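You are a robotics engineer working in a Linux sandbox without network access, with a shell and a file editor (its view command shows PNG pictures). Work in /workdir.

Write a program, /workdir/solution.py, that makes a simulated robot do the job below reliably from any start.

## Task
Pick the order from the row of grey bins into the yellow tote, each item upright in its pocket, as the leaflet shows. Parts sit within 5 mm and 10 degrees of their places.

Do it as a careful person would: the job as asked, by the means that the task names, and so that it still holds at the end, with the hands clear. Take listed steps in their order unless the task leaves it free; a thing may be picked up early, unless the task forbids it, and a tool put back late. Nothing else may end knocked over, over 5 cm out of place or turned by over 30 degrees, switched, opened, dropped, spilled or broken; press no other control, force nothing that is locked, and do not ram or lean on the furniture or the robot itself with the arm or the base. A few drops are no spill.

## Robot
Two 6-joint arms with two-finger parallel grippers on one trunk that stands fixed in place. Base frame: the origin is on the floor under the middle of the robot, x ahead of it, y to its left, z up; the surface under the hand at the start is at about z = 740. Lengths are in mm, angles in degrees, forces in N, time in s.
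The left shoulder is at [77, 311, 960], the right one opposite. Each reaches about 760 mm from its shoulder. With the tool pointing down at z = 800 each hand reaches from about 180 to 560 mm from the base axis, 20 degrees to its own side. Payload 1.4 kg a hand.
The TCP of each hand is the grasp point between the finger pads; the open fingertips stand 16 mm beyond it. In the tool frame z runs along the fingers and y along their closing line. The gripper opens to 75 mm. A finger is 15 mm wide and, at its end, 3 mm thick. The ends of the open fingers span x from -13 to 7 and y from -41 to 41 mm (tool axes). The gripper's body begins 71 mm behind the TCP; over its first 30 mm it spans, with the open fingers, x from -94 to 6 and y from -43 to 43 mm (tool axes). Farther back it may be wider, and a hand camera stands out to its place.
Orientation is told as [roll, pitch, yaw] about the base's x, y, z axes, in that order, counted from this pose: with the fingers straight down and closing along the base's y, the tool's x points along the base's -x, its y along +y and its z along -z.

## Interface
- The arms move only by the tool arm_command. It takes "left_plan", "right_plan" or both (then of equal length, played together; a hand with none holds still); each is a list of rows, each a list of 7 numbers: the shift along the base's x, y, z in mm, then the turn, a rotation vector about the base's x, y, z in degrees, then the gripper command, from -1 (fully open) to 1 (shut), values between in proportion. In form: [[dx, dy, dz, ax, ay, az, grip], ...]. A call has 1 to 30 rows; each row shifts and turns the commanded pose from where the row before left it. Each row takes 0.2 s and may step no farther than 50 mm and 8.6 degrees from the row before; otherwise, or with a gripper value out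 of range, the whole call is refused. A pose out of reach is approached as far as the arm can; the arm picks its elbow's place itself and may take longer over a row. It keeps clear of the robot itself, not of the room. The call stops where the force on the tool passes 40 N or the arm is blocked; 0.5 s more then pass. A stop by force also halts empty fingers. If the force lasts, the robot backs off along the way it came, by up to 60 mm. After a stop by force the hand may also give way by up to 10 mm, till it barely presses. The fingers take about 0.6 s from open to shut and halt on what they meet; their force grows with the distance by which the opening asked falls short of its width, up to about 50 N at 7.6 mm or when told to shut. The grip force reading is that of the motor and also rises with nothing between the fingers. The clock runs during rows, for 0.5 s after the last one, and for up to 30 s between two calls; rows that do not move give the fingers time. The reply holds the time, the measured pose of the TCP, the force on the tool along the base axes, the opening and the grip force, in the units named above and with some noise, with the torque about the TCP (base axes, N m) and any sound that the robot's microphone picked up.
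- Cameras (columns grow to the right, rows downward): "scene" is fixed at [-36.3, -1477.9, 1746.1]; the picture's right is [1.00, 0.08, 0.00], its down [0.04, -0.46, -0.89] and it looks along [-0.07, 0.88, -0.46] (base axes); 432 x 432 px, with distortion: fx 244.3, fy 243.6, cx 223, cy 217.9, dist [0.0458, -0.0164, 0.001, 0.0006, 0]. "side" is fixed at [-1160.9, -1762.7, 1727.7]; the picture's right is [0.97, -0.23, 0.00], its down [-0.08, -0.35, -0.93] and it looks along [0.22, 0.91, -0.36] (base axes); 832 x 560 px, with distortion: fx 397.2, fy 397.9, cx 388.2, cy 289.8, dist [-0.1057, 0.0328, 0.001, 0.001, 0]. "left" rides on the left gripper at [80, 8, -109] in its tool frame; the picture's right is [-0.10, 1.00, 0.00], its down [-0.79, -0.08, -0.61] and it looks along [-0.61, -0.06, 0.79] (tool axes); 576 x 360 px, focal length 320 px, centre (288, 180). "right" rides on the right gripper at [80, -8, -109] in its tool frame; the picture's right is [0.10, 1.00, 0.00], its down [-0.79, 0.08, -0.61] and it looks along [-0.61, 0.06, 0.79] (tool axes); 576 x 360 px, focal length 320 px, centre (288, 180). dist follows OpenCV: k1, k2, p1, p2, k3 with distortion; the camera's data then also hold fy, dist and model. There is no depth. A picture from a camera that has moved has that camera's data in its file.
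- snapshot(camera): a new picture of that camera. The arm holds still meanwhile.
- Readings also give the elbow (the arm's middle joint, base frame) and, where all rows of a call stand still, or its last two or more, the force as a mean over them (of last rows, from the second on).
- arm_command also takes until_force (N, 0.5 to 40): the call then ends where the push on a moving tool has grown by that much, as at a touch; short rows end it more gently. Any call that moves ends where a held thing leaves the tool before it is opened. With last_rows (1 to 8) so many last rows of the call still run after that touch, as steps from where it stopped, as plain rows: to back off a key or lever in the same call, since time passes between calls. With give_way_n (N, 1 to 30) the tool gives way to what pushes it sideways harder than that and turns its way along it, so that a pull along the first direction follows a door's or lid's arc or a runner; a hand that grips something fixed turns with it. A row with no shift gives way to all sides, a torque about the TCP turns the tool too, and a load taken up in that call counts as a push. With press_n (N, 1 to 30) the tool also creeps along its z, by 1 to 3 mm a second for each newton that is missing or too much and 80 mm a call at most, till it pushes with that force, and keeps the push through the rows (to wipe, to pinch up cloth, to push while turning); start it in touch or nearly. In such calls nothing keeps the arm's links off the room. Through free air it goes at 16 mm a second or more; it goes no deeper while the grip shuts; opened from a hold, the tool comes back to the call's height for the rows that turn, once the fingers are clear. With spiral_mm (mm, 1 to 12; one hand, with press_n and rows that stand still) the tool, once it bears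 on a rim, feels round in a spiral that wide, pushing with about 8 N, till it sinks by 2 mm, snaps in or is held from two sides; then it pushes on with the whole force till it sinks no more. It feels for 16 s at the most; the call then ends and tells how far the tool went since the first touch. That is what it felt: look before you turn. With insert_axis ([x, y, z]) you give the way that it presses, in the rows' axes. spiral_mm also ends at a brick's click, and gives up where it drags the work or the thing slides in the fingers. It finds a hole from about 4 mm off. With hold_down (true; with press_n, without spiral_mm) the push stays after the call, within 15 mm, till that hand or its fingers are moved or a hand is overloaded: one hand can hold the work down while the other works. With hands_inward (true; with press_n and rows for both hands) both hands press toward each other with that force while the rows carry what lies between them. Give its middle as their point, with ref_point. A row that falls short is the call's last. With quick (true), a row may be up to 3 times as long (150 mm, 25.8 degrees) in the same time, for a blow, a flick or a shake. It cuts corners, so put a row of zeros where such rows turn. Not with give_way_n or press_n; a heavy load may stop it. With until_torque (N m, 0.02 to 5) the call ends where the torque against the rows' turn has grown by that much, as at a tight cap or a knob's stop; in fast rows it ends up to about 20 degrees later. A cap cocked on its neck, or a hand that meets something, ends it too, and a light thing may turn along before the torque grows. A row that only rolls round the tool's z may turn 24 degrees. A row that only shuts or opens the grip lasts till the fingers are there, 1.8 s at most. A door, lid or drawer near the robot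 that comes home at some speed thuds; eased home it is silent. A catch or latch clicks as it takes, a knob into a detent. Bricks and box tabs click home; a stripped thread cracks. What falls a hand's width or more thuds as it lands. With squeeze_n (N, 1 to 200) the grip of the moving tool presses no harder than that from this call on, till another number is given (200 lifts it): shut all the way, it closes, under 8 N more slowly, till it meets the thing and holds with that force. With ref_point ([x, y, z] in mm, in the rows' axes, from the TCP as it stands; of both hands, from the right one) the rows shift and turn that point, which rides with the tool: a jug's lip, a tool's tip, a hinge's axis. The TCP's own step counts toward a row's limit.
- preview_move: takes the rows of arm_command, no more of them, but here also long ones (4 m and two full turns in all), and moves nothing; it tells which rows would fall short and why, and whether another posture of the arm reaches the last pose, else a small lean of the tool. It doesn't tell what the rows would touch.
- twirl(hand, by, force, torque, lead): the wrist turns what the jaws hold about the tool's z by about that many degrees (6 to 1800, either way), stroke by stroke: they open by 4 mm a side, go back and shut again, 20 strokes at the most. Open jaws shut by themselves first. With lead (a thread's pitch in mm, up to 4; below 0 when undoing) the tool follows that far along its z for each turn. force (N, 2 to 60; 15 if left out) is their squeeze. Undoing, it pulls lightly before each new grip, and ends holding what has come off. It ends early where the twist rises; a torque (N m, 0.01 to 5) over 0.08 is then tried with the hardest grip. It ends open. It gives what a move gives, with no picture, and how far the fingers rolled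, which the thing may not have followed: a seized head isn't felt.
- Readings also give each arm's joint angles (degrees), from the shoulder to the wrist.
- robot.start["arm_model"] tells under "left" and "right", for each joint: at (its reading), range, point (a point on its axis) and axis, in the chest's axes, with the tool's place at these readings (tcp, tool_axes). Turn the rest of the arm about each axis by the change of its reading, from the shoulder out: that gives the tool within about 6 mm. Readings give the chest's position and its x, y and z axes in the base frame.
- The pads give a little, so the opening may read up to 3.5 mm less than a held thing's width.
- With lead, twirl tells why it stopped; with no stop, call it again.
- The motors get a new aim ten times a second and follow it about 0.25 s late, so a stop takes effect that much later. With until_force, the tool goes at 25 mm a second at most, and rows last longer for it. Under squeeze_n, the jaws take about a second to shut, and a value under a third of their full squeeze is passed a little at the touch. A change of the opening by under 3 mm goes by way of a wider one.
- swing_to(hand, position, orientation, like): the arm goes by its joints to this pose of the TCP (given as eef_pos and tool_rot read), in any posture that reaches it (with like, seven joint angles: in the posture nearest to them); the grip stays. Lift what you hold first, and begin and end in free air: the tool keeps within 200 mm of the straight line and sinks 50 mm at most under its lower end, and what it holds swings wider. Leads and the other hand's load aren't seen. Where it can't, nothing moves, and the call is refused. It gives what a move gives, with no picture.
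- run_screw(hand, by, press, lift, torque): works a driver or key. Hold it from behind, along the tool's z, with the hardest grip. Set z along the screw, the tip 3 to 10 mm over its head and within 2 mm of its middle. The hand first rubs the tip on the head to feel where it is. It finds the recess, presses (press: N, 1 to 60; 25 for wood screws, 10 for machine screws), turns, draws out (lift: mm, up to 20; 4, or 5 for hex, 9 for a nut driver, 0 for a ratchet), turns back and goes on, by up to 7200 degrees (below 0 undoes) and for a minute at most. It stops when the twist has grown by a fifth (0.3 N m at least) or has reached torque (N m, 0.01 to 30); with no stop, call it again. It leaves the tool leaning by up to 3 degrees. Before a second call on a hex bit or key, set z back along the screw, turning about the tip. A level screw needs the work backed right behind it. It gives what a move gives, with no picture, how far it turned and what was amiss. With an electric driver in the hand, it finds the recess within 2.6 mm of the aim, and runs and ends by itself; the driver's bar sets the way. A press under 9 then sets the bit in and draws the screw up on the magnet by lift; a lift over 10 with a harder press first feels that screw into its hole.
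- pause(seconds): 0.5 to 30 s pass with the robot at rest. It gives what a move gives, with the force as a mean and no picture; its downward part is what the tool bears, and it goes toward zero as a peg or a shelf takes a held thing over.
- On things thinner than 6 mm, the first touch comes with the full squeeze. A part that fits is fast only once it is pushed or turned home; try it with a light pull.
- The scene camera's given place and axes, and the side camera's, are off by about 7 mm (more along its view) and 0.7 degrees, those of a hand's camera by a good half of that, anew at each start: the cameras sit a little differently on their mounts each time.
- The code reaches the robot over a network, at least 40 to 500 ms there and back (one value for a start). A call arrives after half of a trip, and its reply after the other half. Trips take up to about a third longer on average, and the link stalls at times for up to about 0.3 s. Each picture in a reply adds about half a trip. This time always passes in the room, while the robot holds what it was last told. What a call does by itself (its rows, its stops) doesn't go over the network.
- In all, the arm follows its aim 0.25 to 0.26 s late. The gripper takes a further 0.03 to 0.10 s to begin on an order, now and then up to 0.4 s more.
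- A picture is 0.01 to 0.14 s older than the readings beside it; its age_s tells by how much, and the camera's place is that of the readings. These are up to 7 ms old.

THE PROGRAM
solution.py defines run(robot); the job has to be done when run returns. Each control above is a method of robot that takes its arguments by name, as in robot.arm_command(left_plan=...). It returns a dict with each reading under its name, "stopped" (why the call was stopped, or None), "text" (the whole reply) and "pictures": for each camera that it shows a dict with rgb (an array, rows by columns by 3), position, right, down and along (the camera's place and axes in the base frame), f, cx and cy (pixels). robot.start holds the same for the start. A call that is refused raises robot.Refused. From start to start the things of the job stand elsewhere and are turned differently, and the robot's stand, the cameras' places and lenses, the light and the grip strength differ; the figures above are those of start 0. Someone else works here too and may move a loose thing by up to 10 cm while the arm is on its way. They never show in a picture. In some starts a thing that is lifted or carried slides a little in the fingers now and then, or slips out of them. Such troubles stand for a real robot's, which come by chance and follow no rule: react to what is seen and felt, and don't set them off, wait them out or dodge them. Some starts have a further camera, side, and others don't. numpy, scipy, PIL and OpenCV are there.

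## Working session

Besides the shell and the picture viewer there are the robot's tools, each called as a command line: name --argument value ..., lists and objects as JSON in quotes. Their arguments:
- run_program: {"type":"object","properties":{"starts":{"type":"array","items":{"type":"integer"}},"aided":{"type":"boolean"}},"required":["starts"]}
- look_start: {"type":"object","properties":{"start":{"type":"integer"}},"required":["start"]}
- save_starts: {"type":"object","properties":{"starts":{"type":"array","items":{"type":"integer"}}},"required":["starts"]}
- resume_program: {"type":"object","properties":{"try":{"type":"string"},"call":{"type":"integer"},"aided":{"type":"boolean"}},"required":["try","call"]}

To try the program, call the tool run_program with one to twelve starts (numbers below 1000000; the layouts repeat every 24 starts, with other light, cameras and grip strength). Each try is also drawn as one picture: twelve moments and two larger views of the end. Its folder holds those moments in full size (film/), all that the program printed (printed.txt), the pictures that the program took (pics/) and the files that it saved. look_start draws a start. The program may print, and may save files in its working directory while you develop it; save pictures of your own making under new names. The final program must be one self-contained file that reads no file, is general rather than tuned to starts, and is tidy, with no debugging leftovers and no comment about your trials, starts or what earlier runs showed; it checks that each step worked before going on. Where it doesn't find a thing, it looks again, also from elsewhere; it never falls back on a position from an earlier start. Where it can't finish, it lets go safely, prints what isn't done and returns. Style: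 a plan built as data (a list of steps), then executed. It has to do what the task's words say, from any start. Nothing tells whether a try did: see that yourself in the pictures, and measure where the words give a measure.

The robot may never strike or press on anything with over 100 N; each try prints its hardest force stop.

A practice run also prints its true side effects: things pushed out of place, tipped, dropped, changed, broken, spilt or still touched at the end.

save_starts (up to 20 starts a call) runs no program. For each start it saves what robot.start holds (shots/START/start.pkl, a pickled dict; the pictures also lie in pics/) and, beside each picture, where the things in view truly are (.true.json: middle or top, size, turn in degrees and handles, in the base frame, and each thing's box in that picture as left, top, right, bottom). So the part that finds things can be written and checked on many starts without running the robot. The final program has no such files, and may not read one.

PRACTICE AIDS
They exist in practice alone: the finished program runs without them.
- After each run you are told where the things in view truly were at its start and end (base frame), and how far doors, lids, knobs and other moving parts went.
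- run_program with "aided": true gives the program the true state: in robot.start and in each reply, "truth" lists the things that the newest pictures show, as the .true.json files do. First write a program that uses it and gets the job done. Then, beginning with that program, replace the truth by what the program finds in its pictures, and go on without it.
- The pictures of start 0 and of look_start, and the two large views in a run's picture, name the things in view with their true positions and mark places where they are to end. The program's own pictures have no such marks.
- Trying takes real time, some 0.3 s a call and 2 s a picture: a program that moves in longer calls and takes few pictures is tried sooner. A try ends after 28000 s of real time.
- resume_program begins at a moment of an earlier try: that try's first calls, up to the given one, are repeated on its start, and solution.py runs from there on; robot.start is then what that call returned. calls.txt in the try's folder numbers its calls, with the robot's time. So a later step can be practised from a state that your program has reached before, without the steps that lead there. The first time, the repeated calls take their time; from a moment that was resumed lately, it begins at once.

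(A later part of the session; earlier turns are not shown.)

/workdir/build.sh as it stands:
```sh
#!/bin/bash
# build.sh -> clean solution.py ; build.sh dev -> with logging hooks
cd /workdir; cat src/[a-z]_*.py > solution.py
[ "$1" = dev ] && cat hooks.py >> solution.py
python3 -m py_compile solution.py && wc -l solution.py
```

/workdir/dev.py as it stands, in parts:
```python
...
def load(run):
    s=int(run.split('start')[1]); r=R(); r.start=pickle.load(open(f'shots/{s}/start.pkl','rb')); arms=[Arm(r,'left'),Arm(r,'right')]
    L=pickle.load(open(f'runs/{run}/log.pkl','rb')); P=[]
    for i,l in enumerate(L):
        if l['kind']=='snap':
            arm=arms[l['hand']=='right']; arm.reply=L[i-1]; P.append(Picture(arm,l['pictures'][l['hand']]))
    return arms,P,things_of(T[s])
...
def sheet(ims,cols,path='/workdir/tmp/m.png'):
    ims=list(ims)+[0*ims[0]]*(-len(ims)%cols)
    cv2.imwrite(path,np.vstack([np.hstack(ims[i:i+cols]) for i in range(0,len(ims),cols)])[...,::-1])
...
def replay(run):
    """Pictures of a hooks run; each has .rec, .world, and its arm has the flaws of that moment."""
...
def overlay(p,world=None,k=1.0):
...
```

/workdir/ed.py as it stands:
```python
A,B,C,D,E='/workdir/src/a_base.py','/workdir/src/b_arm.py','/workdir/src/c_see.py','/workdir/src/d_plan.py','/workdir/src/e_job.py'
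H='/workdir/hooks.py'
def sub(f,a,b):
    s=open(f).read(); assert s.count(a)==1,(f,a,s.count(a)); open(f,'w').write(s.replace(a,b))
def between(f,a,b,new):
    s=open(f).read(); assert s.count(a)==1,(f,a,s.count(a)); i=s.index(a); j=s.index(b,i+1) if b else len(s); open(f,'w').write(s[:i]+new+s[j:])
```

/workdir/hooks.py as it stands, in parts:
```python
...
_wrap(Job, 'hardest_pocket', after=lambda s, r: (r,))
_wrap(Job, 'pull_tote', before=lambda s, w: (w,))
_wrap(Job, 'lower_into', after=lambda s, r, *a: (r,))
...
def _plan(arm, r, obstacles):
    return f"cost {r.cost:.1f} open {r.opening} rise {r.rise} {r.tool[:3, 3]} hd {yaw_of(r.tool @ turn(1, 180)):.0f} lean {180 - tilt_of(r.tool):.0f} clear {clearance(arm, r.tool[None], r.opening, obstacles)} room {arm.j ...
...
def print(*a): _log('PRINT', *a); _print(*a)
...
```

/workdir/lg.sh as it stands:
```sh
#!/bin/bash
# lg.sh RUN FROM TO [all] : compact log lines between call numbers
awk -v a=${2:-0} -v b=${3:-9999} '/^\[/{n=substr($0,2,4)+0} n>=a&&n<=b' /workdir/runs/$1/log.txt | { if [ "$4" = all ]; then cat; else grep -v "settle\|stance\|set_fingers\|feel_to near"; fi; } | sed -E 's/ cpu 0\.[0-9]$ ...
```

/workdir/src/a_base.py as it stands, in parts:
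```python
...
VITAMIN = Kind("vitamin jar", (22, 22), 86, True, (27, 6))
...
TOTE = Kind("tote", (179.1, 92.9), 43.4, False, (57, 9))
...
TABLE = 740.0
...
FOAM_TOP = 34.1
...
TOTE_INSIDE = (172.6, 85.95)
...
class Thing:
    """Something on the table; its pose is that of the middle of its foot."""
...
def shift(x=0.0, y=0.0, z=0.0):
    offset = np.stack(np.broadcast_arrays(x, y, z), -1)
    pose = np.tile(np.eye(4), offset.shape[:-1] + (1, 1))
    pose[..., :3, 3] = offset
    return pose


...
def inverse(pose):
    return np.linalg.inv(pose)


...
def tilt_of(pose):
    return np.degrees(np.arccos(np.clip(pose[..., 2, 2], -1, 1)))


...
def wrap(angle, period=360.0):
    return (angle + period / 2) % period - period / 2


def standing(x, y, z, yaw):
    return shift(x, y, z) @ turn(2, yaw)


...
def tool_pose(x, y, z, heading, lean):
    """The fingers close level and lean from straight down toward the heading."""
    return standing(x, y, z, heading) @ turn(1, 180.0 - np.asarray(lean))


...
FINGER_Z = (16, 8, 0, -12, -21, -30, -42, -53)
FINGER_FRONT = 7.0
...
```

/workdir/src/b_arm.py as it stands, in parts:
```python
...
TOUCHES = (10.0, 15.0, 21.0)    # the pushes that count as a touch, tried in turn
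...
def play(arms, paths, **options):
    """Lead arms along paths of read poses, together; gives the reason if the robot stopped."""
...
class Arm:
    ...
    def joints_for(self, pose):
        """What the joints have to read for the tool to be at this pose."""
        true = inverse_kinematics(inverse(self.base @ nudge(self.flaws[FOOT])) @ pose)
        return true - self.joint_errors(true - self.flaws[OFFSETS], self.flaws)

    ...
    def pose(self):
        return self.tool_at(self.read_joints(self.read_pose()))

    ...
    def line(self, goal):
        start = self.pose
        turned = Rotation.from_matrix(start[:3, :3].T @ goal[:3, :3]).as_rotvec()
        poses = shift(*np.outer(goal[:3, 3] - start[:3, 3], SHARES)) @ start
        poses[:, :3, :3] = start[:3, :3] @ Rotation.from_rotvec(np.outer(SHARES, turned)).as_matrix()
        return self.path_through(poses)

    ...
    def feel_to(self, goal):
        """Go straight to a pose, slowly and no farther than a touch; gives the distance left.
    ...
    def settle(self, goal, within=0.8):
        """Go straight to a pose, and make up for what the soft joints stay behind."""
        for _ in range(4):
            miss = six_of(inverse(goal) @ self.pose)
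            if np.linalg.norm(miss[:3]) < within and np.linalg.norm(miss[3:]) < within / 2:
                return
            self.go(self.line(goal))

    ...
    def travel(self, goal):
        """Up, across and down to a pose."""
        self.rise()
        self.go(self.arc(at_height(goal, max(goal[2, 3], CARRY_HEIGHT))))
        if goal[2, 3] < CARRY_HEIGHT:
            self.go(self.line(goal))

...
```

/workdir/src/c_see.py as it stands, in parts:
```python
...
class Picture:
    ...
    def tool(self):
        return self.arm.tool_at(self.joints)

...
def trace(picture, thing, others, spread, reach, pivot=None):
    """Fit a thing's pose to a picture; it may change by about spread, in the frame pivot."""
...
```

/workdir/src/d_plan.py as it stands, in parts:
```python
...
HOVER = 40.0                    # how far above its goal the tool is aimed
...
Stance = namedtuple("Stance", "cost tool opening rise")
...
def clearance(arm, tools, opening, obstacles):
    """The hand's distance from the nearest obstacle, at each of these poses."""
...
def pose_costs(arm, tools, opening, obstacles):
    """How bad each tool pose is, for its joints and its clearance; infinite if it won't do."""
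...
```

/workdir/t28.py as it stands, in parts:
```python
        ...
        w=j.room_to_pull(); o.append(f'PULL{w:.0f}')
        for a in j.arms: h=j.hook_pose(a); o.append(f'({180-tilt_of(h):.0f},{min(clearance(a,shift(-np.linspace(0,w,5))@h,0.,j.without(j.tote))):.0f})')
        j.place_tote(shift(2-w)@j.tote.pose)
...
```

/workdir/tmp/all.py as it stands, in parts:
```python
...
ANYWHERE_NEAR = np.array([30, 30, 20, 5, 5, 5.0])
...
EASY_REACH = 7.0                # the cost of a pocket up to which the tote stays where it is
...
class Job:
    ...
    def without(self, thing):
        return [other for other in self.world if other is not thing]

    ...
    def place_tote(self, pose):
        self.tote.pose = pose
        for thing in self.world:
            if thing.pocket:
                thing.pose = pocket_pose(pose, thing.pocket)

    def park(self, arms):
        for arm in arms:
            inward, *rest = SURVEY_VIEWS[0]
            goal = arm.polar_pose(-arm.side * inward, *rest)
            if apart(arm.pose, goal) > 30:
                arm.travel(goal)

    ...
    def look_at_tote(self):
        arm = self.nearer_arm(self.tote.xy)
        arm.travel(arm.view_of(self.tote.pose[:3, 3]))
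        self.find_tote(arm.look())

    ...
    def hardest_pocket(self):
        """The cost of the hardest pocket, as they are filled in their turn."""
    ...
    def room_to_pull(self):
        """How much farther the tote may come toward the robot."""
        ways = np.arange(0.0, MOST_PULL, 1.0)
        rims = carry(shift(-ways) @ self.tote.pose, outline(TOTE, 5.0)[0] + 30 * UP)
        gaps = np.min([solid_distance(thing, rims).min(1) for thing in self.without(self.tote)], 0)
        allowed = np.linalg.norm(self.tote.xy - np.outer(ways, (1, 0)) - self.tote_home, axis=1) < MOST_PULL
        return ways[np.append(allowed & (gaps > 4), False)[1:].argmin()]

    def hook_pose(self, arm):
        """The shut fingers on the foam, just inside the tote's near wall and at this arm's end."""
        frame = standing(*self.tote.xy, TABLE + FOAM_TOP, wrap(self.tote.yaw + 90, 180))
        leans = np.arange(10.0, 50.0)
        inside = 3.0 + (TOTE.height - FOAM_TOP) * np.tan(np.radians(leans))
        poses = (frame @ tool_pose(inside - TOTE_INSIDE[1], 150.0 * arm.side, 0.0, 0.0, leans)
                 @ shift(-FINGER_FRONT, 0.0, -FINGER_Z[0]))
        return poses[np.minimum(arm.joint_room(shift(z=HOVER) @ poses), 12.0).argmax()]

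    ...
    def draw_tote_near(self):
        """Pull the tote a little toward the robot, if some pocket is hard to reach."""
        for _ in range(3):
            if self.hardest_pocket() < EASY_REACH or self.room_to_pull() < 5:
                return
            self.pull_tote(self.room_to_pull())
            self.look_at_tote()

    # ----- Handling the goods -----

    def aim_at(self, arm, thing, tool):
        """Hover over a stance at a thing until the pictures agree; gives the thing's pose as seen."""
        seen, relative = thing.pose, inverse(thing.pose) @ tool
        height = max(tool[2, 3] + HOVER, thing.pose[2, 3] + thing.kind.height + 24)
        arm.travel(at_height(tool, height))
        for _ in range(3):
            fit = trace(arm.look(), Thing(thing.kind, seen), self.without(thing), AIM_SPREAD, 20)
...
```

```bash
cd /workdir && python3 - <<'E'
from ed import *
between(E,'    def hook_pose(','    # ----- Handling the goods','''    def hook_for(self, arm, way):
        """A stance with the shut fingers on the foam, just inside the tote's near wall."""
        frame = standing(*self.tote.xy, TABLE + FOAM_TOP, wrap(self.tote.yaw + 90, 180))
        along, twist, lean = np.mgrid[90:161:10.0, -30:46:15.0, 10:46:2.0].reshape(3, -1)
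        inside = 3.0 + (TOTE.height - FOAM_TOP) * np.tan(np.radians(lean))
        tools = (frame @ tool_pose(inside - TOTE_INSIDE[1], along * arm.side, 0.0, -twist * arm.side, lean)
                 @ shift(-FINGER_FRONT, 0.0, -FINGER_Z[0]))
        costs = lean / 15 + np.max([pose_costs(arm, shift(-part) @ tools, 0.0, self.without(self.tote))
                                    for part in np.linspace(0, way, 4)], 0)
        return Stance(costs.min(), tools[costs.argmin()], 0.0, 0.0)

    def pull_tote(self, hooks, way):
        self.park(self.arms)
        for arm, hook in zip(self.arms, hooks):
            arm.opening = hook.opening
            arm.travel(shift(z=HOVER) @ hook.tool)
            arm.settle(shift(z=15.0) @ hook.tool)
            arm.feel_to(shift(z=-1.0) @ hook.tool)
        goals = [shift(-way) @ arm.pose for arm in self.arms]
        for _ in range(2):
            play(self.arms, [arm.line(goal) for arm, goal in zip(self.arms, goals)], until_force=TOUCHES[-1])
        for offset in (shift(8.0, 0.0, 3.0), shift(z=HOVER)):
            play(self.arms, [arm.line(offset @ arm.pose) for arm in self.arms])
        self.place_tote(shift(2.0 - way) @ self.tote.pose)

    def draw_tote_near(self):
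        """Pull the tote a little toward the robot, if some pocket is hard to reach."""
        for _ in range(3):
            way = self.room_to_pull()
            hooks = [self.hook_for(arm, way) for arm in self.arms]
            if self.hardest_pocket() < EASY_REACH or way < 5 or any(np.isinf(hook.cost) for hook in hooks):
                return
            self.pull_tote(hooks, way)
            self.look_at_tote()

''')
sub('/workdir/t28.py',"h=j.hook_pose(a); o.append(f'({180-tilt_of(h):.0f},{min(clearance(a,shift(-np.linspace(0,w,5))@h,0.,j.without(j.tote))):.0f})')","h=j.hook_for(a,w); o.append(f'({180-tilt_of(h.tool):.0f},{h.cost:.0f})')")
sub(H,"before=lambda s, w: (w,))","before=lambda s, h, w: (w, *(_plan(a, k, s.without(s.tote)) for a, k in zip(s.arms, h))))")
E
./build.sh dev && (python3 t28.py 1 8 > tmp/o1 & python3 t28.py 17 12 > tmp/o2; wait; cat tmp/o1 tmp/o2)
```

```text
1764 solution.py
1 PULL31 (18,1) (30,5) l50/25:1+1 l45/12:3+1 l25/25:1+1 l60/6:4+13 l50/12:3+11 l45/18:1+2 l25/18:1+1 r40/25R:1+1 r40/18:2+3 r55/6:6+6 6s
8 PULL39 (28,3) (38,3) l55/18:2+2 l55/32:2+1 l45/12:6+2 r60/12:3+3 l0/32R:0+8 l65/6:3+7 l40/25:1+1 l40/25:2+1 r45/6:3+3 r35/32R:0+4 5s
17 PULL44 (34,2) (32,2) l60/25:1+1 l60/12:3+5 l50/12:1+3 r60/12:3+2 r55/18:3+2 r65/12:2+9 l40/25:1+1 l55/18:2+3 r45/25:2+1 r40/12:2+3 5s
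12 PULL44 (20,2) (22,2) l50/25:1+1 l40/25:0+1 l35/18:1+1 r45/18:1+1 r50/18:1+2 r60/6:5+4 l35/25:1+1 l25/25:1+1 r25/25:0+1 r40/12:1+3 6s
```

run_program --starts '[5,17,4,8]' --aided true

```text
start 5: the program ran to its end; ended at 292 s after 258 calls; force stops 0; side effects: pk jar1 is still touched; picture: runs/016_start5/film.png
truly, at the start (base frame, mm): order tote middle [597.0, -34.0, 762.0], turned -82.0 degrees; mint tin middle [338.0, -61.0, 787.0], turned -97.0 degrees; mint tin middle [415.0, -136.0, 787.0], turned 138.0 degrees; vitamin jar middle [389.0, 280.0, 787.0], turned -89.0 degrees; crayon box middle [386.0, -503.0, 786.0], turned 69.0 degrees; crayon box middle [515.0, -273.0, 786.0], turned 145.0 degrees; vitamin jar middle [321.0, 285.0, 787.0], turned -97.0 degrees; vitamin jar middle [525.0, 446.0, 783.0], turned -145.0 degrees; mint tin middle [407.0, -60.0, 787.0], turned -41.0 degrees; fairy light box middle [533.0, 237.0, 785.0], turned -173.0 degrees; fairy light box middle [339.0, 96.0, 789.0], turned 160.0 degrees; liquorice tin middle [339.0, -147.0, 787.0], turned -136.0 degrees; zinc jar middle [326.0, 370.0, 787.0], turned -74.0 degrees; third pick bin middle [373.0, -101.0, 772.0], turned -89.0 degrees; fourth pick bin middle [378.0, -350.0, 772.0], turned -90.0 degrees; first pick bin middle [358.0, 327.0, 772.0], turned -94.0 degrees
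truly, at the end (base frame, mm): order tote middle [597.0, -34.0, 762.0], turned -82.0 degrees; mint tin middle [338.0, -61.0, 787.0], turned -97.0 degrees; mint tin middle [415.0, -136.0, 787.0], turned 138.0 degrees; vitamin jar middle [524.0, 191.0, 915.0], turned -34.0 degrees; crayon box middle [386.0, -503.0, 786.0], turned 69.0 degrees; crayon box middle [515.0, -273.0, 786.0], turned 145.0 degrees; vitamin jar middle [621.0, 109.0, 789.0], turned -79.0 degrees; vitamin jar middle [629.0, 41.0, 789.0], turned -160.0 degrees; mint tin middle [407.0, -60.0, 787.0], turned -41.0 degrees; fairy light box middle [528.0, 288.0, 762.0], turned -163.0 degrees; fairy light box middle [339.0, 96.0, 789.0], turned 160.0 degrees; bulb box middle [411.0, 67.0, 783.0], turned -88.0 degrees; second pick bin middle [378.0, 110.0, 772.0], turned -90.0 degrees; chalk box middle [411.0, -395.0, 786.0], turned -86.0 degrees; first pick bin middle [358.0, 327.0, 772.0], turned -94.0 degrees; fourth pick bin middle [378.0, -350.0, 772.0], turned -90.0 degrees
put vitamin jar 2 into its pocket: the tote does not show well enough
put vitamin jar 3 into its pocket: the vitamin jar is not where it was seen
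put vitamin jar 3 into its pocket: the left arm did not arrive (it fell short)
put vitamin jar 3 into its pocket: there is no free spot for the vitamin jar
put vitamin jar 3 into its pocket: there is no free spot for the vitamin jar
put vitamin jar 3 into its pocket: there is no free spot for the vitamin jar
take the hands clear: there is no free spot for the vitamin jar
take the hands clear: there is no free spot for the vitamin jar
take the hands clear: there is no free spot for the vitamin jar
take the hands clear: there is no free spot for the vitamin jar
take the hands clear: there is no free spot for the vitamin jar
Not done: put vitamin jar 3 into its pocket
Not done: put fairy light box 1 into its pocket
Not done: put fairy light box 2 into its pocket
Not done: put mint tin 1 into its pocket
Not done: put mint tin 2 into its pocket
Not done: put mint tin 3 into its pocket
Not done: put crayon box 1 into its pocket
Not done: put crayon box 2 into its pocket
Not done: take the hands clear

start 17: the program ran to its end; ended at 309 s after 307 calls; force stops 0; side effects: none; picture: runs/016_start17/film.png
truly, at the start (base frame, mm): order tote middle [715.0, -27.0, 762.0], turned -90.0 degrees; mint tin middle [741.0, -264.0, 783.0], turned 152.0 degrees; mint tin middle [490.0, -158.0, 787.0], turned -124.0 degrees; vitamin jar middle [726.0, 371.0, 783.0], turned 128.0 degrees; crayon box middle [488.0, -304.0, 790.0], turned -146.0 degrees; crayon box middle [563.0, -497.0, 786.0], turned -42.0 degrees; vitamin jar middle [458.0, 305.0, 787.0], turned -12.0 degrees; vitamin jar middle [594.0, 259.0, 783.0], turned 66.0 degrees; mint tin middle [418.0, -83.0, 787.0], turned -158.0 degrees; fairy light box middle [382.0, 49.0, 785.0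], turned -4.0 degrees; fairy light box middle [443.0, 64.0, 789.0], turned -90.0 degrees; zinc jar middle [425.0, 395.0, 787.0], turned -68.0 degrees; first pick bin middle [461.0, 355.0, 772.0], turned -89.0 degrees; chalk box middle [508.0, -376.0, 786.0], turned -82.0 degrees; fourth pick bin middle [473.0, -333.0, 772.0], turned -86.0 degrees; liquorice tin middle [422.0, -160.0, 787.0], turned -137.0 degrees
truly, at the end (base frame, mm): order tote middle [715.0, -27.0, 762.0], turned -90.0 degrees; mint tin middle [741.0, -264.0, 783.0], turned 152.0 degrees; mint tin middle [490.0, -158.0, 787.0], turned -124.0 degrees; vitamin jar middle [726.0, 371.0, 783.0], turned 128.0 degrees; crayon box middle [488.0, -304.0, 790.0], turned -146.0 degrees; crayon box middle [563.0, -497.0, 786.0], turned -42.0 degrees; vitamin jar middle [458.0, 305.0, 787.0], turned -12.0 degrees; vitamin jar middle [594.0, 259.0, 783.0], turned 66.0 degrees; mint tin middle [418.0, -83.0, 787.0], turned -158.0 degrees; fairy light box middle [382.0, 49.0, 785.0], turned -4.0 degrees; fairy light box middle [443.0, 64.0, 789.0], turned -90.0 degrees; zinc jar middle [425.0, 395.0, 787.0], turned -68.0 degrees; chalk box middle [508.0, -376.0, 786.0], turned -82.0 degrees; first pick bin middle [461.0, 355.0, 772.0], turned -89.0 degrees; fourth pick bin middle [473.0, -333.0, 772.0], turned -86.0 degrees; liquorice tin middle [422.0, -160.0, 787.0], turned -137.0 degrees
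find the tote and the goods: the left camera does not make out the tote
find the tote and the goods: the left camera does not make out the tote
find the tote and the goods: the left camera does not make out the tote
find the tote and the goods: the left camera does not make out the tote
find the tote and the goods: the left camera does not make out the tote
Not done: find the tote and the goods
Not done: count the goods
Not done: have the tote within reach
Not done: put vitamin jar 1 into its pocket
Not done: put vitamin jar 2 into its pocket
Not done: put vitamin jar 3 into its pocket
Not done: put fairy light box 1 into its pocket
Not done: put fairy light box 2 into its pocket
Not done: put mint tin 1 into its pocket
Not done: put mint tin 2 into its pocket
Not done: put mint tin 3 into its pocket
Not done: put crayon box 1 into its pocket
Not done: put crayon box 2 into its pocket

start 4: the program ran to its end; ended at 574 s after 483 calls; force stops 0; side effects: none; picture: runs/016_start4/film.png
truly, at the start (base frame, mm): order tote middle [531.0, -45.0, 762.0], turned 84.0 degrees; mint tin middle [290.0, -84.0, 787.0], turned -103.0 degrees; mint tin middle [347.0, -174.0, 787.0], turned -130.0 degrees; vitamin jar middle [446.0, 206.0, 783.0], turned 69.0 degrees; crayon box middle [351.0, -365.0, 790.0], turned -98.0 degrees; crayon box middle [265.0, -453.0, 790.0], turned -90.0 degrees; vitamin jar middle [549.0, 391.0, 783.0], turned 115.0 degrees; vitamin jar middle [566.0, 198.0, 783.0], turned 122.0 degrees; mint tin middle [543.0, -300.0, 783.0], turned -174.0 degrees; fairy light box middle [288.0, 95.0, 789.0], turned -69.0 degrees; fairy light box middle [468.0, 302.0, 785.0], turned 107.0 degrees; zinc jar middle [293.0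, 381.0, 787.0], turned -70.0 degrees; liquorice tin middle [280.0, -169.0, 787.0], turned -143.0 degrees; third pick bin middle [319.0, -127.0, 772.0], turned -96.0 degrees; first pick bin middle [328.0, 340.0, 772.0], turned -90.0 degrees; fourth pick bin middle [318.0, -398.0, 772.0], turned -90.0 degrees
truly, at the end (base frame, mm): order tote middle [531.0, -45.0, 762.0], turned 84.0 degrees; mint tin middle [561.0, -188.0, 789.0], turned -175.0 degrees; mint tin middle [487.0, -40.0, 789.0], turned -48.0 degrees; vitamin jar middle [475.0, -179.0, 789.0], turned 20.0 degrees; crayon box middle [581.0, 18.0, 792.0], turned -96.0 degrees; crayon box middle [586.0, 88.0, 792.0], turned -95.0 degrees; vitamin jar middle [573.0, -48.0, 789.0], turned 75.0 degrees; vitamin jar middle [481.0, -108.0, 789.0], turned 91.0 degrees; mint tin middle [567.0, -119.0, 789.0], turned -109.0 degrees; fairy light box middle [495.0, 28.0, 791.0], turned 175.0 degrees; fairy light box middle [501.0, 95.0, 791.0], turned -96.0 degrees; chalk box middle [351.0, -442.0, 786.0], turned -86.0 degrees; zinc jar middle [293.0, 381.0, 787.0], turned -70.0 degrees; fourth pick bin middle [318.0, -398.0, 772.0], turned -90.0 degrees; first pick bin middle [328.0, 340.0, 772.0], turned -90.0 degrees; liquorice tin middle [280.0, -169.0, 787.0], turned -143.0 degrees
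put vitamin jar 2 into its pocket: the vitamin jar slipped out of the fingers
put crayon box 1 into its pocket: the tote does not show well enough

start 8: the program ran to its end; ended at 338 s after 307 calls; force stops 0; side effects: none; picture: runs/016_start8/film.png
truly, at the start (base frame, mm): order tote middle [714.0, 25.0, 762.0], turned -84.0 degrees; mint tin middle [415.0, -10.0, 787.0], turned -88.0 degrees; mint tin middle [481.0, -110.0, 787.0], turned -126.0 degrees; vitamin jar middle [508.0, 438.0, 787.0], turned -59.0 degrees; crayon box middle [415.0, -379.0, 790.0], turned -92.0 degrees; crayon box middle [651.0, -296.0, 786.0], turned -9.0 degrees; vitamin jar middle [453.0, 338.0, 787.0], turned 123.0 degrees; vitamin jar middle [679.0, 361.0, 783.0], turned 78.0 degrees; mint tin middle [486.0, -25.0, 787.0], turned -43.0 degrees; fairy light box middle [492.0, 198.0, 789.0], turned 75.0 degrees; fairy light box middle [443.0, 111.0, 789.0], turned -97.0 degrees; liquorice tin middle [414.0, -110.0, 787.0], turned -138.0 degrees; third pick bin middle [450.0, -65.0, 772.0], turned -91.0 degrees; zinc jar middle [428.0, 425.0, 787.0], turned -69.0 degrees; fourth pick bin middle [460.0, -325.0, 772.0], turned -95.0 degrees; chalk box middle [489.0, -372.0, 786.0], turned -91.0 degrees
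truly, at the end (base frame, mm): order tote middle [714.0, 25.0, 762.0], turned -84.0 degrees; mint tin middle [481.0, -110.0, 787.0], turned -126.0 degrees; vitamin jar middle [508.0, 438.0, 787.0], turned -59.0 degrees; crayon box middle [415.0, -379.0, 790.0], turned -92.0 degrees; crayon box middle [651.0, -296.0, 786.0], turned -9.0 degrees; vitamin jar middle [453.0, 338.0, 787.0], turned 123.0 degrees; vitamin jar middle [679.0, 361.0, 783.0], turned 78.0 degrees; mint tin middle [486.0, -25.0, 787.0], turned -43.0 degrees; fairy light box middle [492.0, 198.0, 789.0], turned 75.0 degrees; fairy light box middle [443.0, 111.0, 789.0], turned -97.0 degrees; zinc jar middle [428.0, 425.0, 787.0], turned -69.0 degrees; chalk box middle [489.0, -372.0, 786.0], turned -91.0 degrees; first pick bin middle [463.0, 384.0, 772.0], turned -89.0 degrees; fourth pick bin middle [460.0, -325.0, 772.0], turned -95.0 degrees; liquorice tin middle [414.0, -110.0, 787.0], turned -138.0 degrees; second pick bin middle [483.0, 152.0, 772.0], turned -96.0 degrees
find the tote and the goods: the left camera does not make out the tote
find the tote and the goods: the left camera does not make out the tote
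find the tote and the goods: the left camera does not make out the tote
find the tote and the goods: the left camera does not make out the tote
find the tote and the goods: the left camera does not make out the tote
Not done: find the tote and the goods
Not done: count the goods
Not done: have the tote within reach
Not done: put vitamin jar 1 into its pocket
Not done: put vitamin jar 2 into its pocket
Not done: put vitamin jar 3 into its pocket
Not done: put fairy light box 1 into its pocket
Not done: put fairy light box 2 into its pocket
Not done: put mint tin 1 into its pocket
Not done: put mint tin 2 into its pocket
Not done: put mint tin 3 into its pocket
Not done: put crayon box 1 into its pocket
Not done: put crayon box 2 into its pocket
```

```bash
cd /workdir && W=150 ./lg.sh 016_start5 75 230 | head -70; W=150 ./lg.sh 016_start17 0 62 | head; W=150 ./lg.sh 016_start8 0 62 | head
```

```text
[76 76] trace calibrate_arm pic 20 tote match 0.98 n 188 change [2.7 5.5 2.6 0. 0.3 0.8] at [618.8 -47.7 742.6]
[76 76] trace get_bearings pic 1 tote match 0.00 n 0 change [0. 0. 0. 0. 0. 0.] at [610.7 -44.2 740.]
[76 76] trace get_bearings pic 2 tote match 0.93 n 40 change [-7. -3.3 -5.4 0. -0.1 0.1] at [606.6 -37.7 734.6]
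[76 76] trace get_bearings pic 3 tote match 0.99 n 217 change [-3.7 -4. 3.3 0.5 -0.4 -0.5] at [606.3 -41. 743.3]
[76 76] trace get_bearings pic 4 tote match 1.00 n 403 change [-5.3 -3.5 -0.5 0.2 -0.2 -0.2] at [606.6 -39.4 739.5]
[76 76] trace get_bearings pic 5 tote match 0.99 n 212 change [0.9 -2.5 4.4 0.4 -0.5 -0.5] at [608.4 -45.4 744.4]
[76 76] trace get_bearings pic 6 tote match 1.00 n 276 change [2.2 -1.2 6. 0.6 -0.5 -0.2] at [609.8 -46.6 746.]
[76 76] trace get_bearings pic 7 tote match 0.00 n 0 change [0. 0. 0. 0. 0. 0.] at [610.7 -44.2 740.]
[76 76] trace get_bearings pic 8 tote match 0.99 n 164 change [3.1 0.4 -0.1 0.1 -0.3 -0.2] at [611.5 -47.2 739.9]
[76 76] trace get_bearings pic 9 tote match 0.96 n 275 change [-0.1 -1. -0.8 -0. -0.2 -0.] at [609.7 -44.2 739.2]
[76 76] trace get_bearings pic 10 tote match 0.99 n 373 change [1.1 -1. -0.4 -0. -0.1 -0.1] at [609.8 -45.4 739.6]
[76 76] trace get_bearings pic 11 tote match 0.95 n 109 change [2.4 -2.5 -0.5 -0.2 -0.1 -0.1] at [608.6 -46.8 739.5]
[76 76] trace get_bearings pic 12 tote match 0.99 n 335 change [2.1 -3.5 -0.5 -0.1 -0.1 -0.2] at [607.5 -46.7 739.5]
[76 76] take_stock tot(611,-43,-83|0.00) bin(388,-358,90|0.00) bin(385,-108,90|0.00) bin(375,322,84|0.00) bin(392,105,90|0.00) vit(339,281,-6|1.26) vi
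[76 76] get_bearings 
 [-1.64, 2.35, 0.83, -6.79, 1.96, -1.06, 0.05, -0.57, 0.37, 1.77, -22.06, 2.3, 10.68, 0.43, -0.53, -0.02, -0.94, 0.92, 1.75, -0.56, -0.24, 0.64]
 [-0.69, 0.89, 0.49, 3.58, -0.21, -2.75, 0.02, -0.23, 0.44, -0.45, 22.06, -2.29, -1.07, 0.16, -0.41, -0.01, 3.64, 2.2, 6.82, -0.45, -0.55, -0.38]
 cpu 16.7
[77 90] hardest_pocket 2.5343383867676788
[77 90] fill ========= vitamin jar
[80 94] refresh vit(542,442,3|0.99) loose 10
[80 94] choose_grip (-1, 1) left Grip(lean=50, depth=25, quarter=0) True
[84 99] trace aim_at pic 22 vitamin match 0.98 n 51 change [-2.9 -0.3 -2.1 -0.2 0. -0.7] at [539.5 441.6 737.9]
[97 115] still pic 24 match 0.92 px 0.1 n 7213 [0. 0.1 -0. 0. -0.1 -0.1]
[97 115] trace find_tote pic 24 tote match 0.96 n 211 change [-0.2 -1.9 -1.1 0. 0.2 0.2] at [609.4 -43.5 738.9]
[101 120] still pic 25 match 0.94 px 0.1 n 7213 [0. 0.1 0.1 -0.1 0.1 -0.1]
[101 120] bring_over insert cost 0.2 open 53.0 rise 0.0 [643.4 30.2 805.5] hd -23 lean 50 clear [16.5] room 21.6 cpu 1.0
[101 120] trace lower_into pic 25 tote match 0.97 n 99 change [-1. 0.4 -0.6 0. -0.1 0.2] at [609.6 -42.4 738.3]
[104 126] reply stopped in row 2 (left hand): the force on the tool changed by as much as was asked; the commanded pose now lies on the row's line, as
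[104 126] lower_into True
[106 129] insert True cpu 2.2
[108 129] trace sits_right pic 26 vitamin match 0.98 n 57 change [-0. 0.6 -1.8 1. -1. -0.6] at [643.5 30.7 743.6]
[109 131] fill ========= vitamin jar
[115 134] shots 5
[115 134] refresh vit(336,281,-3|1.26) vit(404,276,0|1.08) loose 9
[115 134] choose_grip (-2, 1) left Grip(lean=45, depth=18, quarter=0) True
[119 140] trace aim_at pic 28 vitamin match 0.72 n 44 change [-0.8 0.6 5.8 0. -0. -1.7] at [335.4 282. 749.8]
[136 155] shots 6
[136 155] SLID pic 30 match 0.45 px 3.1 n 3274 [3.2 0.5 1.5 -1.4 9.6 0.8]
[136 155] trace find_tote pic 30 tote match 0.23 n 52 change [-35.6 -10.3 -0.9 -0. 0. 1.7] at [594.5 -9.5 739.1]
[136 155] trace find_tote pic 30 tote match 0.31 n 64 change [28.3 -4.1 0. 0. -0. -1.7] at [572.3 -11.9 740.]
[136 155] PRINT put vitamin jar 2 into its pocket: the tote does not show well enough
[138 155] still pic 31 match 0.44 px 0.5 n 3274 [-0.6 2.1 0.5 -5. -0.4 -4.3]
[142 163] still pic 32 match 0.79 px 2.0 n 3274 [-1.7 -0.3 -1.8 1.2 -6.6 -0.3]
[142 163] bring_over stand cost 0.0 open 53.0 rise 0.0 [546.5 354.8 812.6] hd 12 lean 55 clear [18.9] room 56.1
[149 173] stand_aside vit(545,354,10|1.26) cpu 1.8
[149 173] fill ========= vitamin jar
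[152 176] refresh vit(562,360,4|1.26) fai(515,280,16|0.82) loose 9
[152 176] choose_grip (-2, 1) left Grip(lean=45, depth=25, quarter=0) True
[156 181] trace aim_at pic 34 vitamin match 0.96 n 52 change [0.1 -1.9 -2.3 -0.2 0.1 -0.1] at [562.3 358.2 737.7]
[166 192] shots 3
[166 192] still pic 36 match 0.73 px 0.2 n 7000 [-0.1 0. 0.4 -1.4 0.1 -0.6]
[166 192] trace find_tote pic 36 tote match 0.95 n 228 change [0.2 2.1 -0.9 -0. 0.2 0.1] at [611.5 -43.4 739.1]
[171 197] shots 3
[171 197] still pic 37 match 0.93 px 0.4 n 7000 [-0.3 0.1 0.9 -1.6 0.3 -0.8]
[171 197] bring_over insert cost 0.3 open 53.0 rise 0.0 [636.5 98.7 806.2] hd -13 lean 45 clear [11.1] room 29.7 cpu 1.0
[171 197] trace lower_into pic 37 tote match 0.97 n 68 change [0.1 -1.9 -1.6 -0. -0. 0.1] at [609.7 -43.8 737.5]
[177 207] lower_into True
[179 210] insert True cpu 2.1
[181 210] trace sits_right pic 38 vitamin match 0.93 n 56 change [0.4 -0.2 -1.9 0.8 -0.2 -0.5] at [635.7 98.7 743.8]
[182 212] fill ========= vitamin jar
[186 214] shots 3
[186 214] refresh vit(403,275,-1|1.08) loose 8
[186 214] choose_grip (0, -1) left Grip(lean=45, depth=25, quarter=0) True
[190 220] trace aim_at pic 40 vitamin match 0.07 n 4 change [4. -1.4 1.5 -0. 0. -0.] at [407. 273.5 745.5]
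[190 220] PRINT put vitamin jar 3 into its pocket: the vitamin jar is not where it was seen
[191 222] fill ========= vitamin jar
[194 224] refresh vit(386,333,1|1.08) fai(499,267,16|0.82) loose 8
[194 224] choose_grip (0, -1) left Grip(lean=45, depth=25, quarter=0) True
[198 230] trace aim_at pic 42 vitamin match 0.76 n 29 change [-1.5 -0.9 2.9 -0. -0. -0.8] at [384.6 331.7 746.9]
[42 36] trace <genexpr> pic 13 tote match 0.79 n 231 change [0.3 -6.3 4.9 -1.5 -1.4 1.1] at [706.1 -29.9 728.4]
[42 36] trace <genexpr> pic 13 tote match 0.98 n 292 change [-0.3 6.3 4.9 1.5 1.4 1.1] at [706.1 -29.9 728.5]
[46 40] trace calibrate_arm pic 14 tote match 0.98 n 319 change [2.8 0.8 0.7 -0.1 -0. -0.1] at [716.8 -35.4 740.7]
[51 46] trace calibrate_arm pic 15 tote match 0.88 n 223 change [-1.4 1.2 0.1 0.1 0.2 0.3] at [719. -32.3 740.1]
[56 50] trace calibrate_arm pic 16 tote match 0.86 n 172 change [-0.2 -0.1 0.2 -0.2 0.2 0.7] at [717.7 -34.1 740.2]
[62 60] trace <genexpr> pic 17 tote match 0.49 n 141 change [-21.5 -26.4 -12.4 -5.4 6. -7.2] at [762.8 -74.2 707.1]
[62 60] trace <genexpr> pic 17 tote match 0.52 n 141 change [18.7 22.9 -9.9 4.8 -5.6 -6.9] at [758.9 -72.3 709.8]
[62 60] PRINT find the tote and the goods: the left camera does not make out the tote
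[42 40] trace <genexpr> pic 13 tote match 0.81 n 217 change [-7.8 -2.2 5.5 -0.5 -4.3 7.1] at [716.9 27.3 738.1]
[42 40] trace <genexpr> pic 13 tote match 0.99 n 277 change [7.7 2.3 5.5 0.6 4.4 7.1] at [717. 27.4 738.1]
[46 45] trace calibrate_arm pic 14 tote match 0.98 n 324 change [-0.3 -0.9 0.5 -0.2 0.1 -0.] at [707.2 19.9 740.5]
[51 51] trace calibrate_arm pic 15 tote match 1.00 n 240 change [0.9 0.4 -0.6 -0.1 -0.2 -0.1] at [707.9 20.8 739.4]
[56 56] trace calibrate_arm pic 16 tote match 0.97 n 206 change [2.2 0.8 0.2 -0.1 0.2 0.2] at [709.6 19.2 740.2]
[62 66] trace <genexpr> pic 17 tote match 0.47 n 139 change [-10.6 -23.3 -7.7 -4.4 6.9 -5.1] at [757.3 -16.1 715.7]
[62 66] trace <genexpr> pic 17 tote match 0.51 n 137 change [12.9 23.5 -7.8 4.5 -6.9 -5.1] at [758.1 -18.1 715.4]
[62 66] PRINT find the tote and the goods: the left camera does not make out the tote
```

View /workdir/runs/016_start5/film.png

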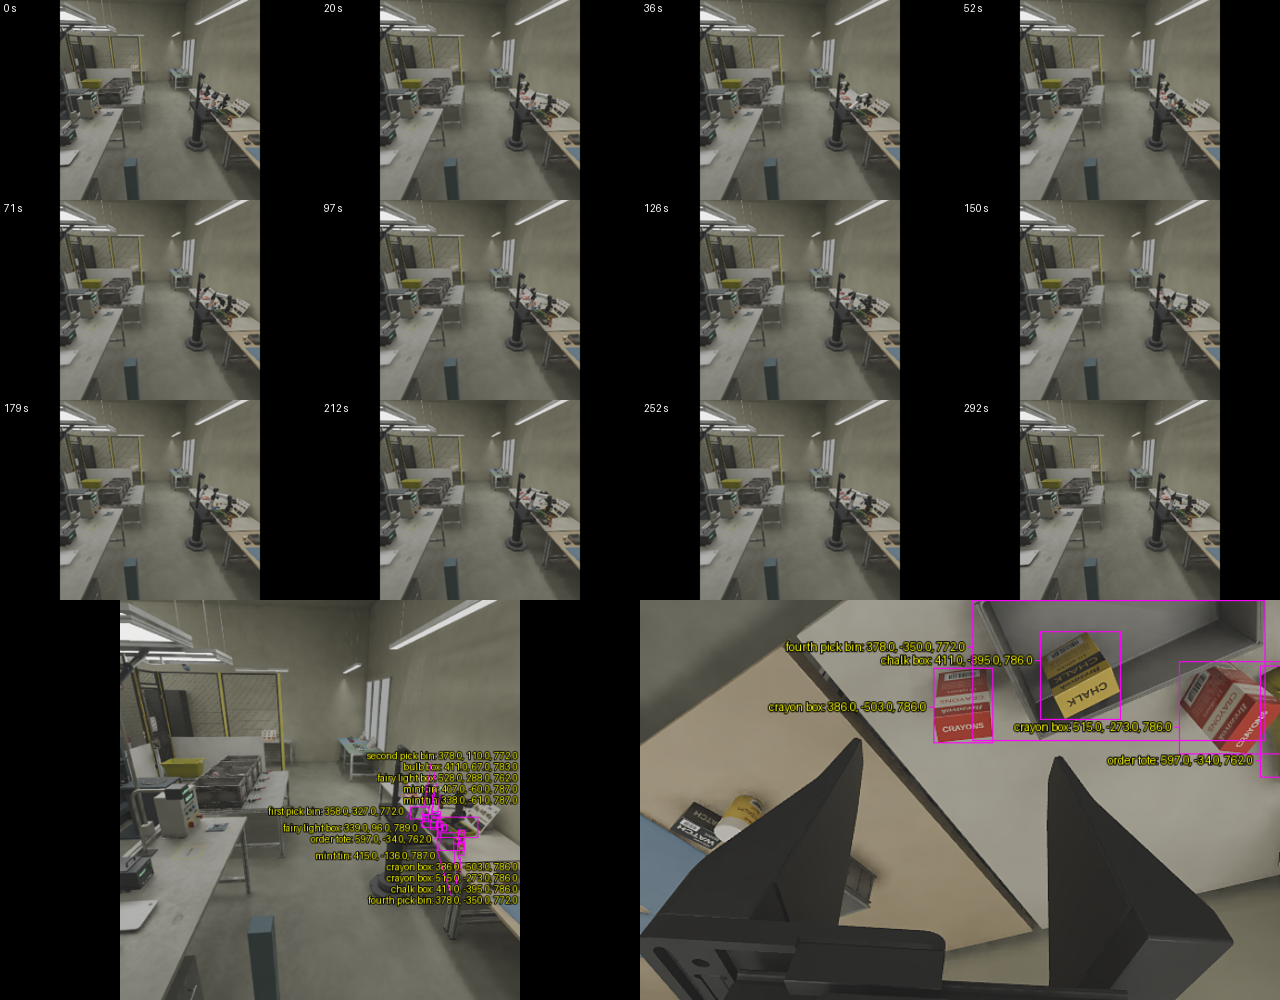

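```bash
cd /workdir && W=150 ./lg.sh 016_start5 199 260 | head -12; cat > t42.py <<'E'
from dev import *
# shift between consecutive shots of one look
run=sys.argv[1]; d=pickle.load(open(f'runs/{run}/rec.pkl','rb')); fs=[f for f in sorted(glob.glob(f'runs/{run}/pics/*.png')) if not f.split('/')[-1].startswith('000')]
prev=-1
for r in d['rec']:
    ff=fs[prev+1:r['file']+1]; prev=r['file']
    ims=[cv2.imread(f,0).astype('f4')[:200] for f in ff]; w=cv2.createHanningWindow(ims[0].shape[::-1],cv2.CV_32F)
    sh=[cv2.phaseCorrelate(ims[0][:, :200].copy(),im[:, :200].copy())[0] for im in ims[1:]]
    js=[json.load(open(f[:-4]+'.json')) for f in ff]
    if len(ff)>2 or abs(np.array(sh)).max()>.6: print(r['n'],r['arm'][0],r['joints'].round(),'H' if r['hold'] else '',' '.join(f'({x:.1f},{y:.1f})' for x,y in sh),'pos',(np.array([j['position'] for j in js])-js[0]['position']).round(1)[-1])
E
python3 t42.py 016_start5
```

```text
[209 243] SLID pic 44 match 0.92 px 4.9 n 252 [1. -3.5 -2.5 7.2 2.4 -2.3]
[209 243] trace find_tote pic 44 tote match 0.83 n 104 change [-0.6 -2.4 -1.6 0. 0.2 0.] at [609.1 -43.1 738.4]
[213 248] SLID pic 45 match 0.81 px 12.6 n 252 [9.5 4.7 -11.9 -2.2 6. 3.8]
[220 253] shots 4
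[220 253] still pic 46 match 0.82 px 0.9 n 252 [5.1 1.4 -4.2 0.6 -0.4 0.8]
[220 253] bring_over insert cost 1.1 open 53.0 rise 0.0 [572. -65.8 805.7] hd -71 lean 54 clear [9.1] room 24.4 cpu 1.2
[220 253] trace lower_into pic 46 tote match 0.99 n 117 change [2. -1.4 -1.1 -0.2 -0.3 -0.5] at [607.9 -45.3 737.3]
[225 260] reply stopped in row 2 (left hand): the force on the tool changed by as much as was asked; the commanded pose now lies on the row's line, as
[226 262] feel_to SHORT 10 l miss [0.8 -2.9 9.9] [0.2 -1.3 0.5] F [-4.0, 2.4, 5.1] q [-27. 63. 56. 19. -33. 28.]
[227 264] reply stopped in row 2 (left hand): the force on the tool changed by as much as was asked; the commanded pose now lies on the row's line, as
[228 266] feel_to SHORT 32 l miss [9.6 -12.7 27.5] [-0.1 -5.2 2.1] F [-1.0, -1.6, 11.3] q [-27. 65. 57. 11. -35. 27.]
[228 266] lower_into False
27 l [ -2.   9. 105.  72.  -2.   1.]  (-1.3,-13.3) (-3.2,-22.4) (-3.5,-23.7) (-3.5,-23.7) pos [0.9 0.6 0.4]
30 l [-23.  52.  37.  77.  -3.   2.] H (-1.4,-7.6) (-4.2,-4.8) (-3.3,4.7) (0.3,18.2) (3.3,32.1) pos [ 2.2 -0.9  1.1]
36 l [-24.  50.  41.  75.  -3.   2.] H (1.1,6.0) (1.1,6.1) pos [-0.2 -0.1 -0.2]
37 l [-18.  57.  59.  26.   3.  -5.] H (-1.8,-7.5) (-4.4,-15.2) pos [ 0.6 -0.4  0.4]
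39 l [-2. 23. 85. 78. -2.  1.]  (0.1,-1.7) (0.4,-1.8) pos [ 0.3 -0.6  0.9]
46 l [-27.  61.  56.  21. -32.  28.] H (-2.0,-2.6) (-0.9,-2.9) (-0.9,-2.9) pos [ 2.4 -0.7 -0.3]
48 l [-18.  15. 162. -56.  41. -14.] H (-1.5,-4.3) (-1.6,-4.3) pos [ 0.1  0.1 -0.1]
49 l [-18. -14. 157. -22.  40. -14.] H (1.0,3.5) (1.1,3.8) pos [-0.7  0.2 -0.2]
```

```bash
cd /workdir && cat > t43.py <<'E'
from dev import *
run=sys.argv[1]; d=pickle.load(open(f'runs/{run}/rec.pkl','rb')); fs=[f for f in sorted(glob.glob(f'runs/{run}/pics/*.png')) if not f.split('/')[-1].startswith('000')]
ims=[]
for n in map(int,sys.argv[2:]):
    ff=fs[d['rec'][n-2]['file']+1:d['rec'][n-1]['file']+1]
    for f in ff:
        j=json.load(open(f[:-4]+'.json')); print(n,f.split('/')[-1],j['position'],j['along'],j['age_s'])
        ims.append(cv2.resize(cv2.imread(f)[::-1,::-1,::-1].copy(),None,fx=.7,fy=.7,interpolation=cv2.INTER_AREA))
sheet(ims,3)
E
python3 t43.py 016_start5 30; sed -n '128,140p' runs/016_start5/calls.txt
```

```text
30 153_left.png [414.1, 158.6, 1026.9] [0.6564, -0.4056, -0.6361] 0.087
30 154_left.png [414.1, 158.8, 1028.5] [0.6597, -0.4071, -0.6317] 0.095
30 155_left.png [415.1, 158.2, 1028.6] [0.6628, -0.4088, -0.6273] 0.086
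30 156_left.png [416.1, 157.8, 1028.0] [0.6669, -0.4103, -0.622] 0.111
30 157_left.png [416.2, 157.8, 1028.0] [0.6673, -0.4106, -0.6214] 0.096
30 158_left.png [416.3, 157.7, 1028.0] [0.6676, -0.4107, -0.621] 0.1
128 150.9 s snapshot
129 152.6 s arm_command
130 155.0 s arm_command
131 155.2 s snapshot
132 155.4 s snapshot
133 155.7 s snapshot
134 156.0 s snapshot
135 156.2 s snapshot
136 156.5 s snapshot
137 157.6 s snapshot
138 157.9 s snapshot
139 161.3 s arm_command
140 162.8 s arm_command
```

View /workdir/tmp/m.png

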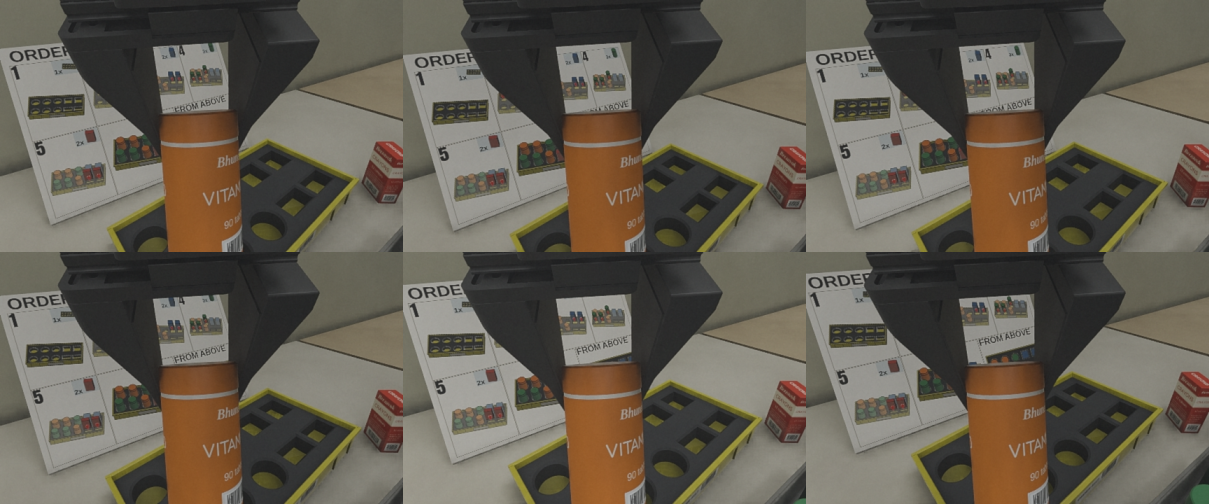

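```bash
cd /workdir && cat > t44.py <<'E'
from dev import *
run='016_start5'; g=replay(run); tote=g(25).world[0]
for n in (30,31,36,37):
    p=g(n); w=[t for t in p.world if t.kind is not TOTE]+[Thing(VITAMIN,p.tool@inverse(p.rec['hold'][1]))]
    f=max((trace(p,tote,w,ANYWHERE_NEAR,r) for r in (20,45)),key=lambda f:f.match); cam=tote.pose@inverse(f.pose)@p.camera
    print(n,round(f.match,2),'dq',p.arm.joints_for(cam@inverse(p.camera)@p.tool)-p.joints)
sheet([overlay(g(n),k=.7) for n in (29,31,32,42,43,44)],3)
E
python3 t44.py; W=170 ./lg.sh 016_start4 100 175 | head -30
```

```text
30 0.98 dq [-0.1 -1.5  0.9 -1.7  0.1 -0.1]
31 0.98 dq [-0.1 -2.3  4.6 -2.4  0.1 -0.1]
36 0.96 dq [-0.1 -1.2  2.3 -1.2 -0.   0. ]
37 0.97 dq [ 0.2  0.1 -0.6  0.5 -0.4  0.2]
[102 116] lower_into True
[104 118] insert True cpu 2.3
[106 118] trace sits_right pic 26 vitamin match 1.00 n 60 change [-2.1 2.1 0.6 -0.4 0.2 -0.4] at [562.5 -58. 746.5]
[107 120] fill ========= vitamin jar
[110 124] refresh vit(437,199,11|1.00) vit(557,190,13|0.85) fai(461,294,19|0.58) loose 9
[110 124] choose_grip (-1, 1) left Grip(lean=35, depth=25, quarter=0) True
[114 128] trace aim_at pic 28 vitamin match 0.77 n 48 change [1.4 -0.6 -1.8 -0. 0. 0.5] at [438.8 198.9 738.2]
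[119 136] reply stopped in row 5 (left hand): the held thing left the tool; the commanded pose is now the measured one
[119 136] PRINT put vitamin jar 2 into its pocket: the vitamin jar slipped out of the fingers
[119 136] fill ========= vitamin jar
[122 138] refresh vit(557,191,6|0.85) loose 8
[122 138] choose_grip (-1, 1) left Grip(lean=35, depth=25, quarter=0) True
[127 142] shots 3
[127 142] trace aim_at pic 31 vitamin match 0.98 n 60 change [1.7 -2.9 -2.4 0. -0. 0.] at [558.8 188.7 737.6]
[136 153] still pic 33 match 0.86 px 0.2 n 7409 [0.2 -0. -0.3 0.2 -0. 0.1]
[136 153] trace find_tote pic 33 tote match 0.99 n 187 change [-0.1 0.3 -0.4 -0.2 -0. -0.] at [521.7 -51.9 739.6]
[140 157] still pic 34 match 0.88 px 0.1 n 7409 [0.2 0. -0.4 -0. -0.2 -0.1]
[140 157] bring_over insert cost 0.1 open 53.0 rise 0.0 [471.7 -116.2 806.5] hd -46 lean 35 clear [15.8] room 30.0
[140 157] trace lower_into pic 34 tote match 0.95 n 97 change [-1.9 1.5 0.7 0.1 -0. -0.] at [520. -53.7 740.3]
[145 165] lower_into True
[147 167] insert True cpu 2.0
[149 167] trace sits_right pic 35 vitamin match 1.00 n 59 change [-2.4 -0.1 -0.3 -1.1 0.9 -0.8] at [472. -118.7 745.3]
[150 169] fill ========= vitamin jar
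```

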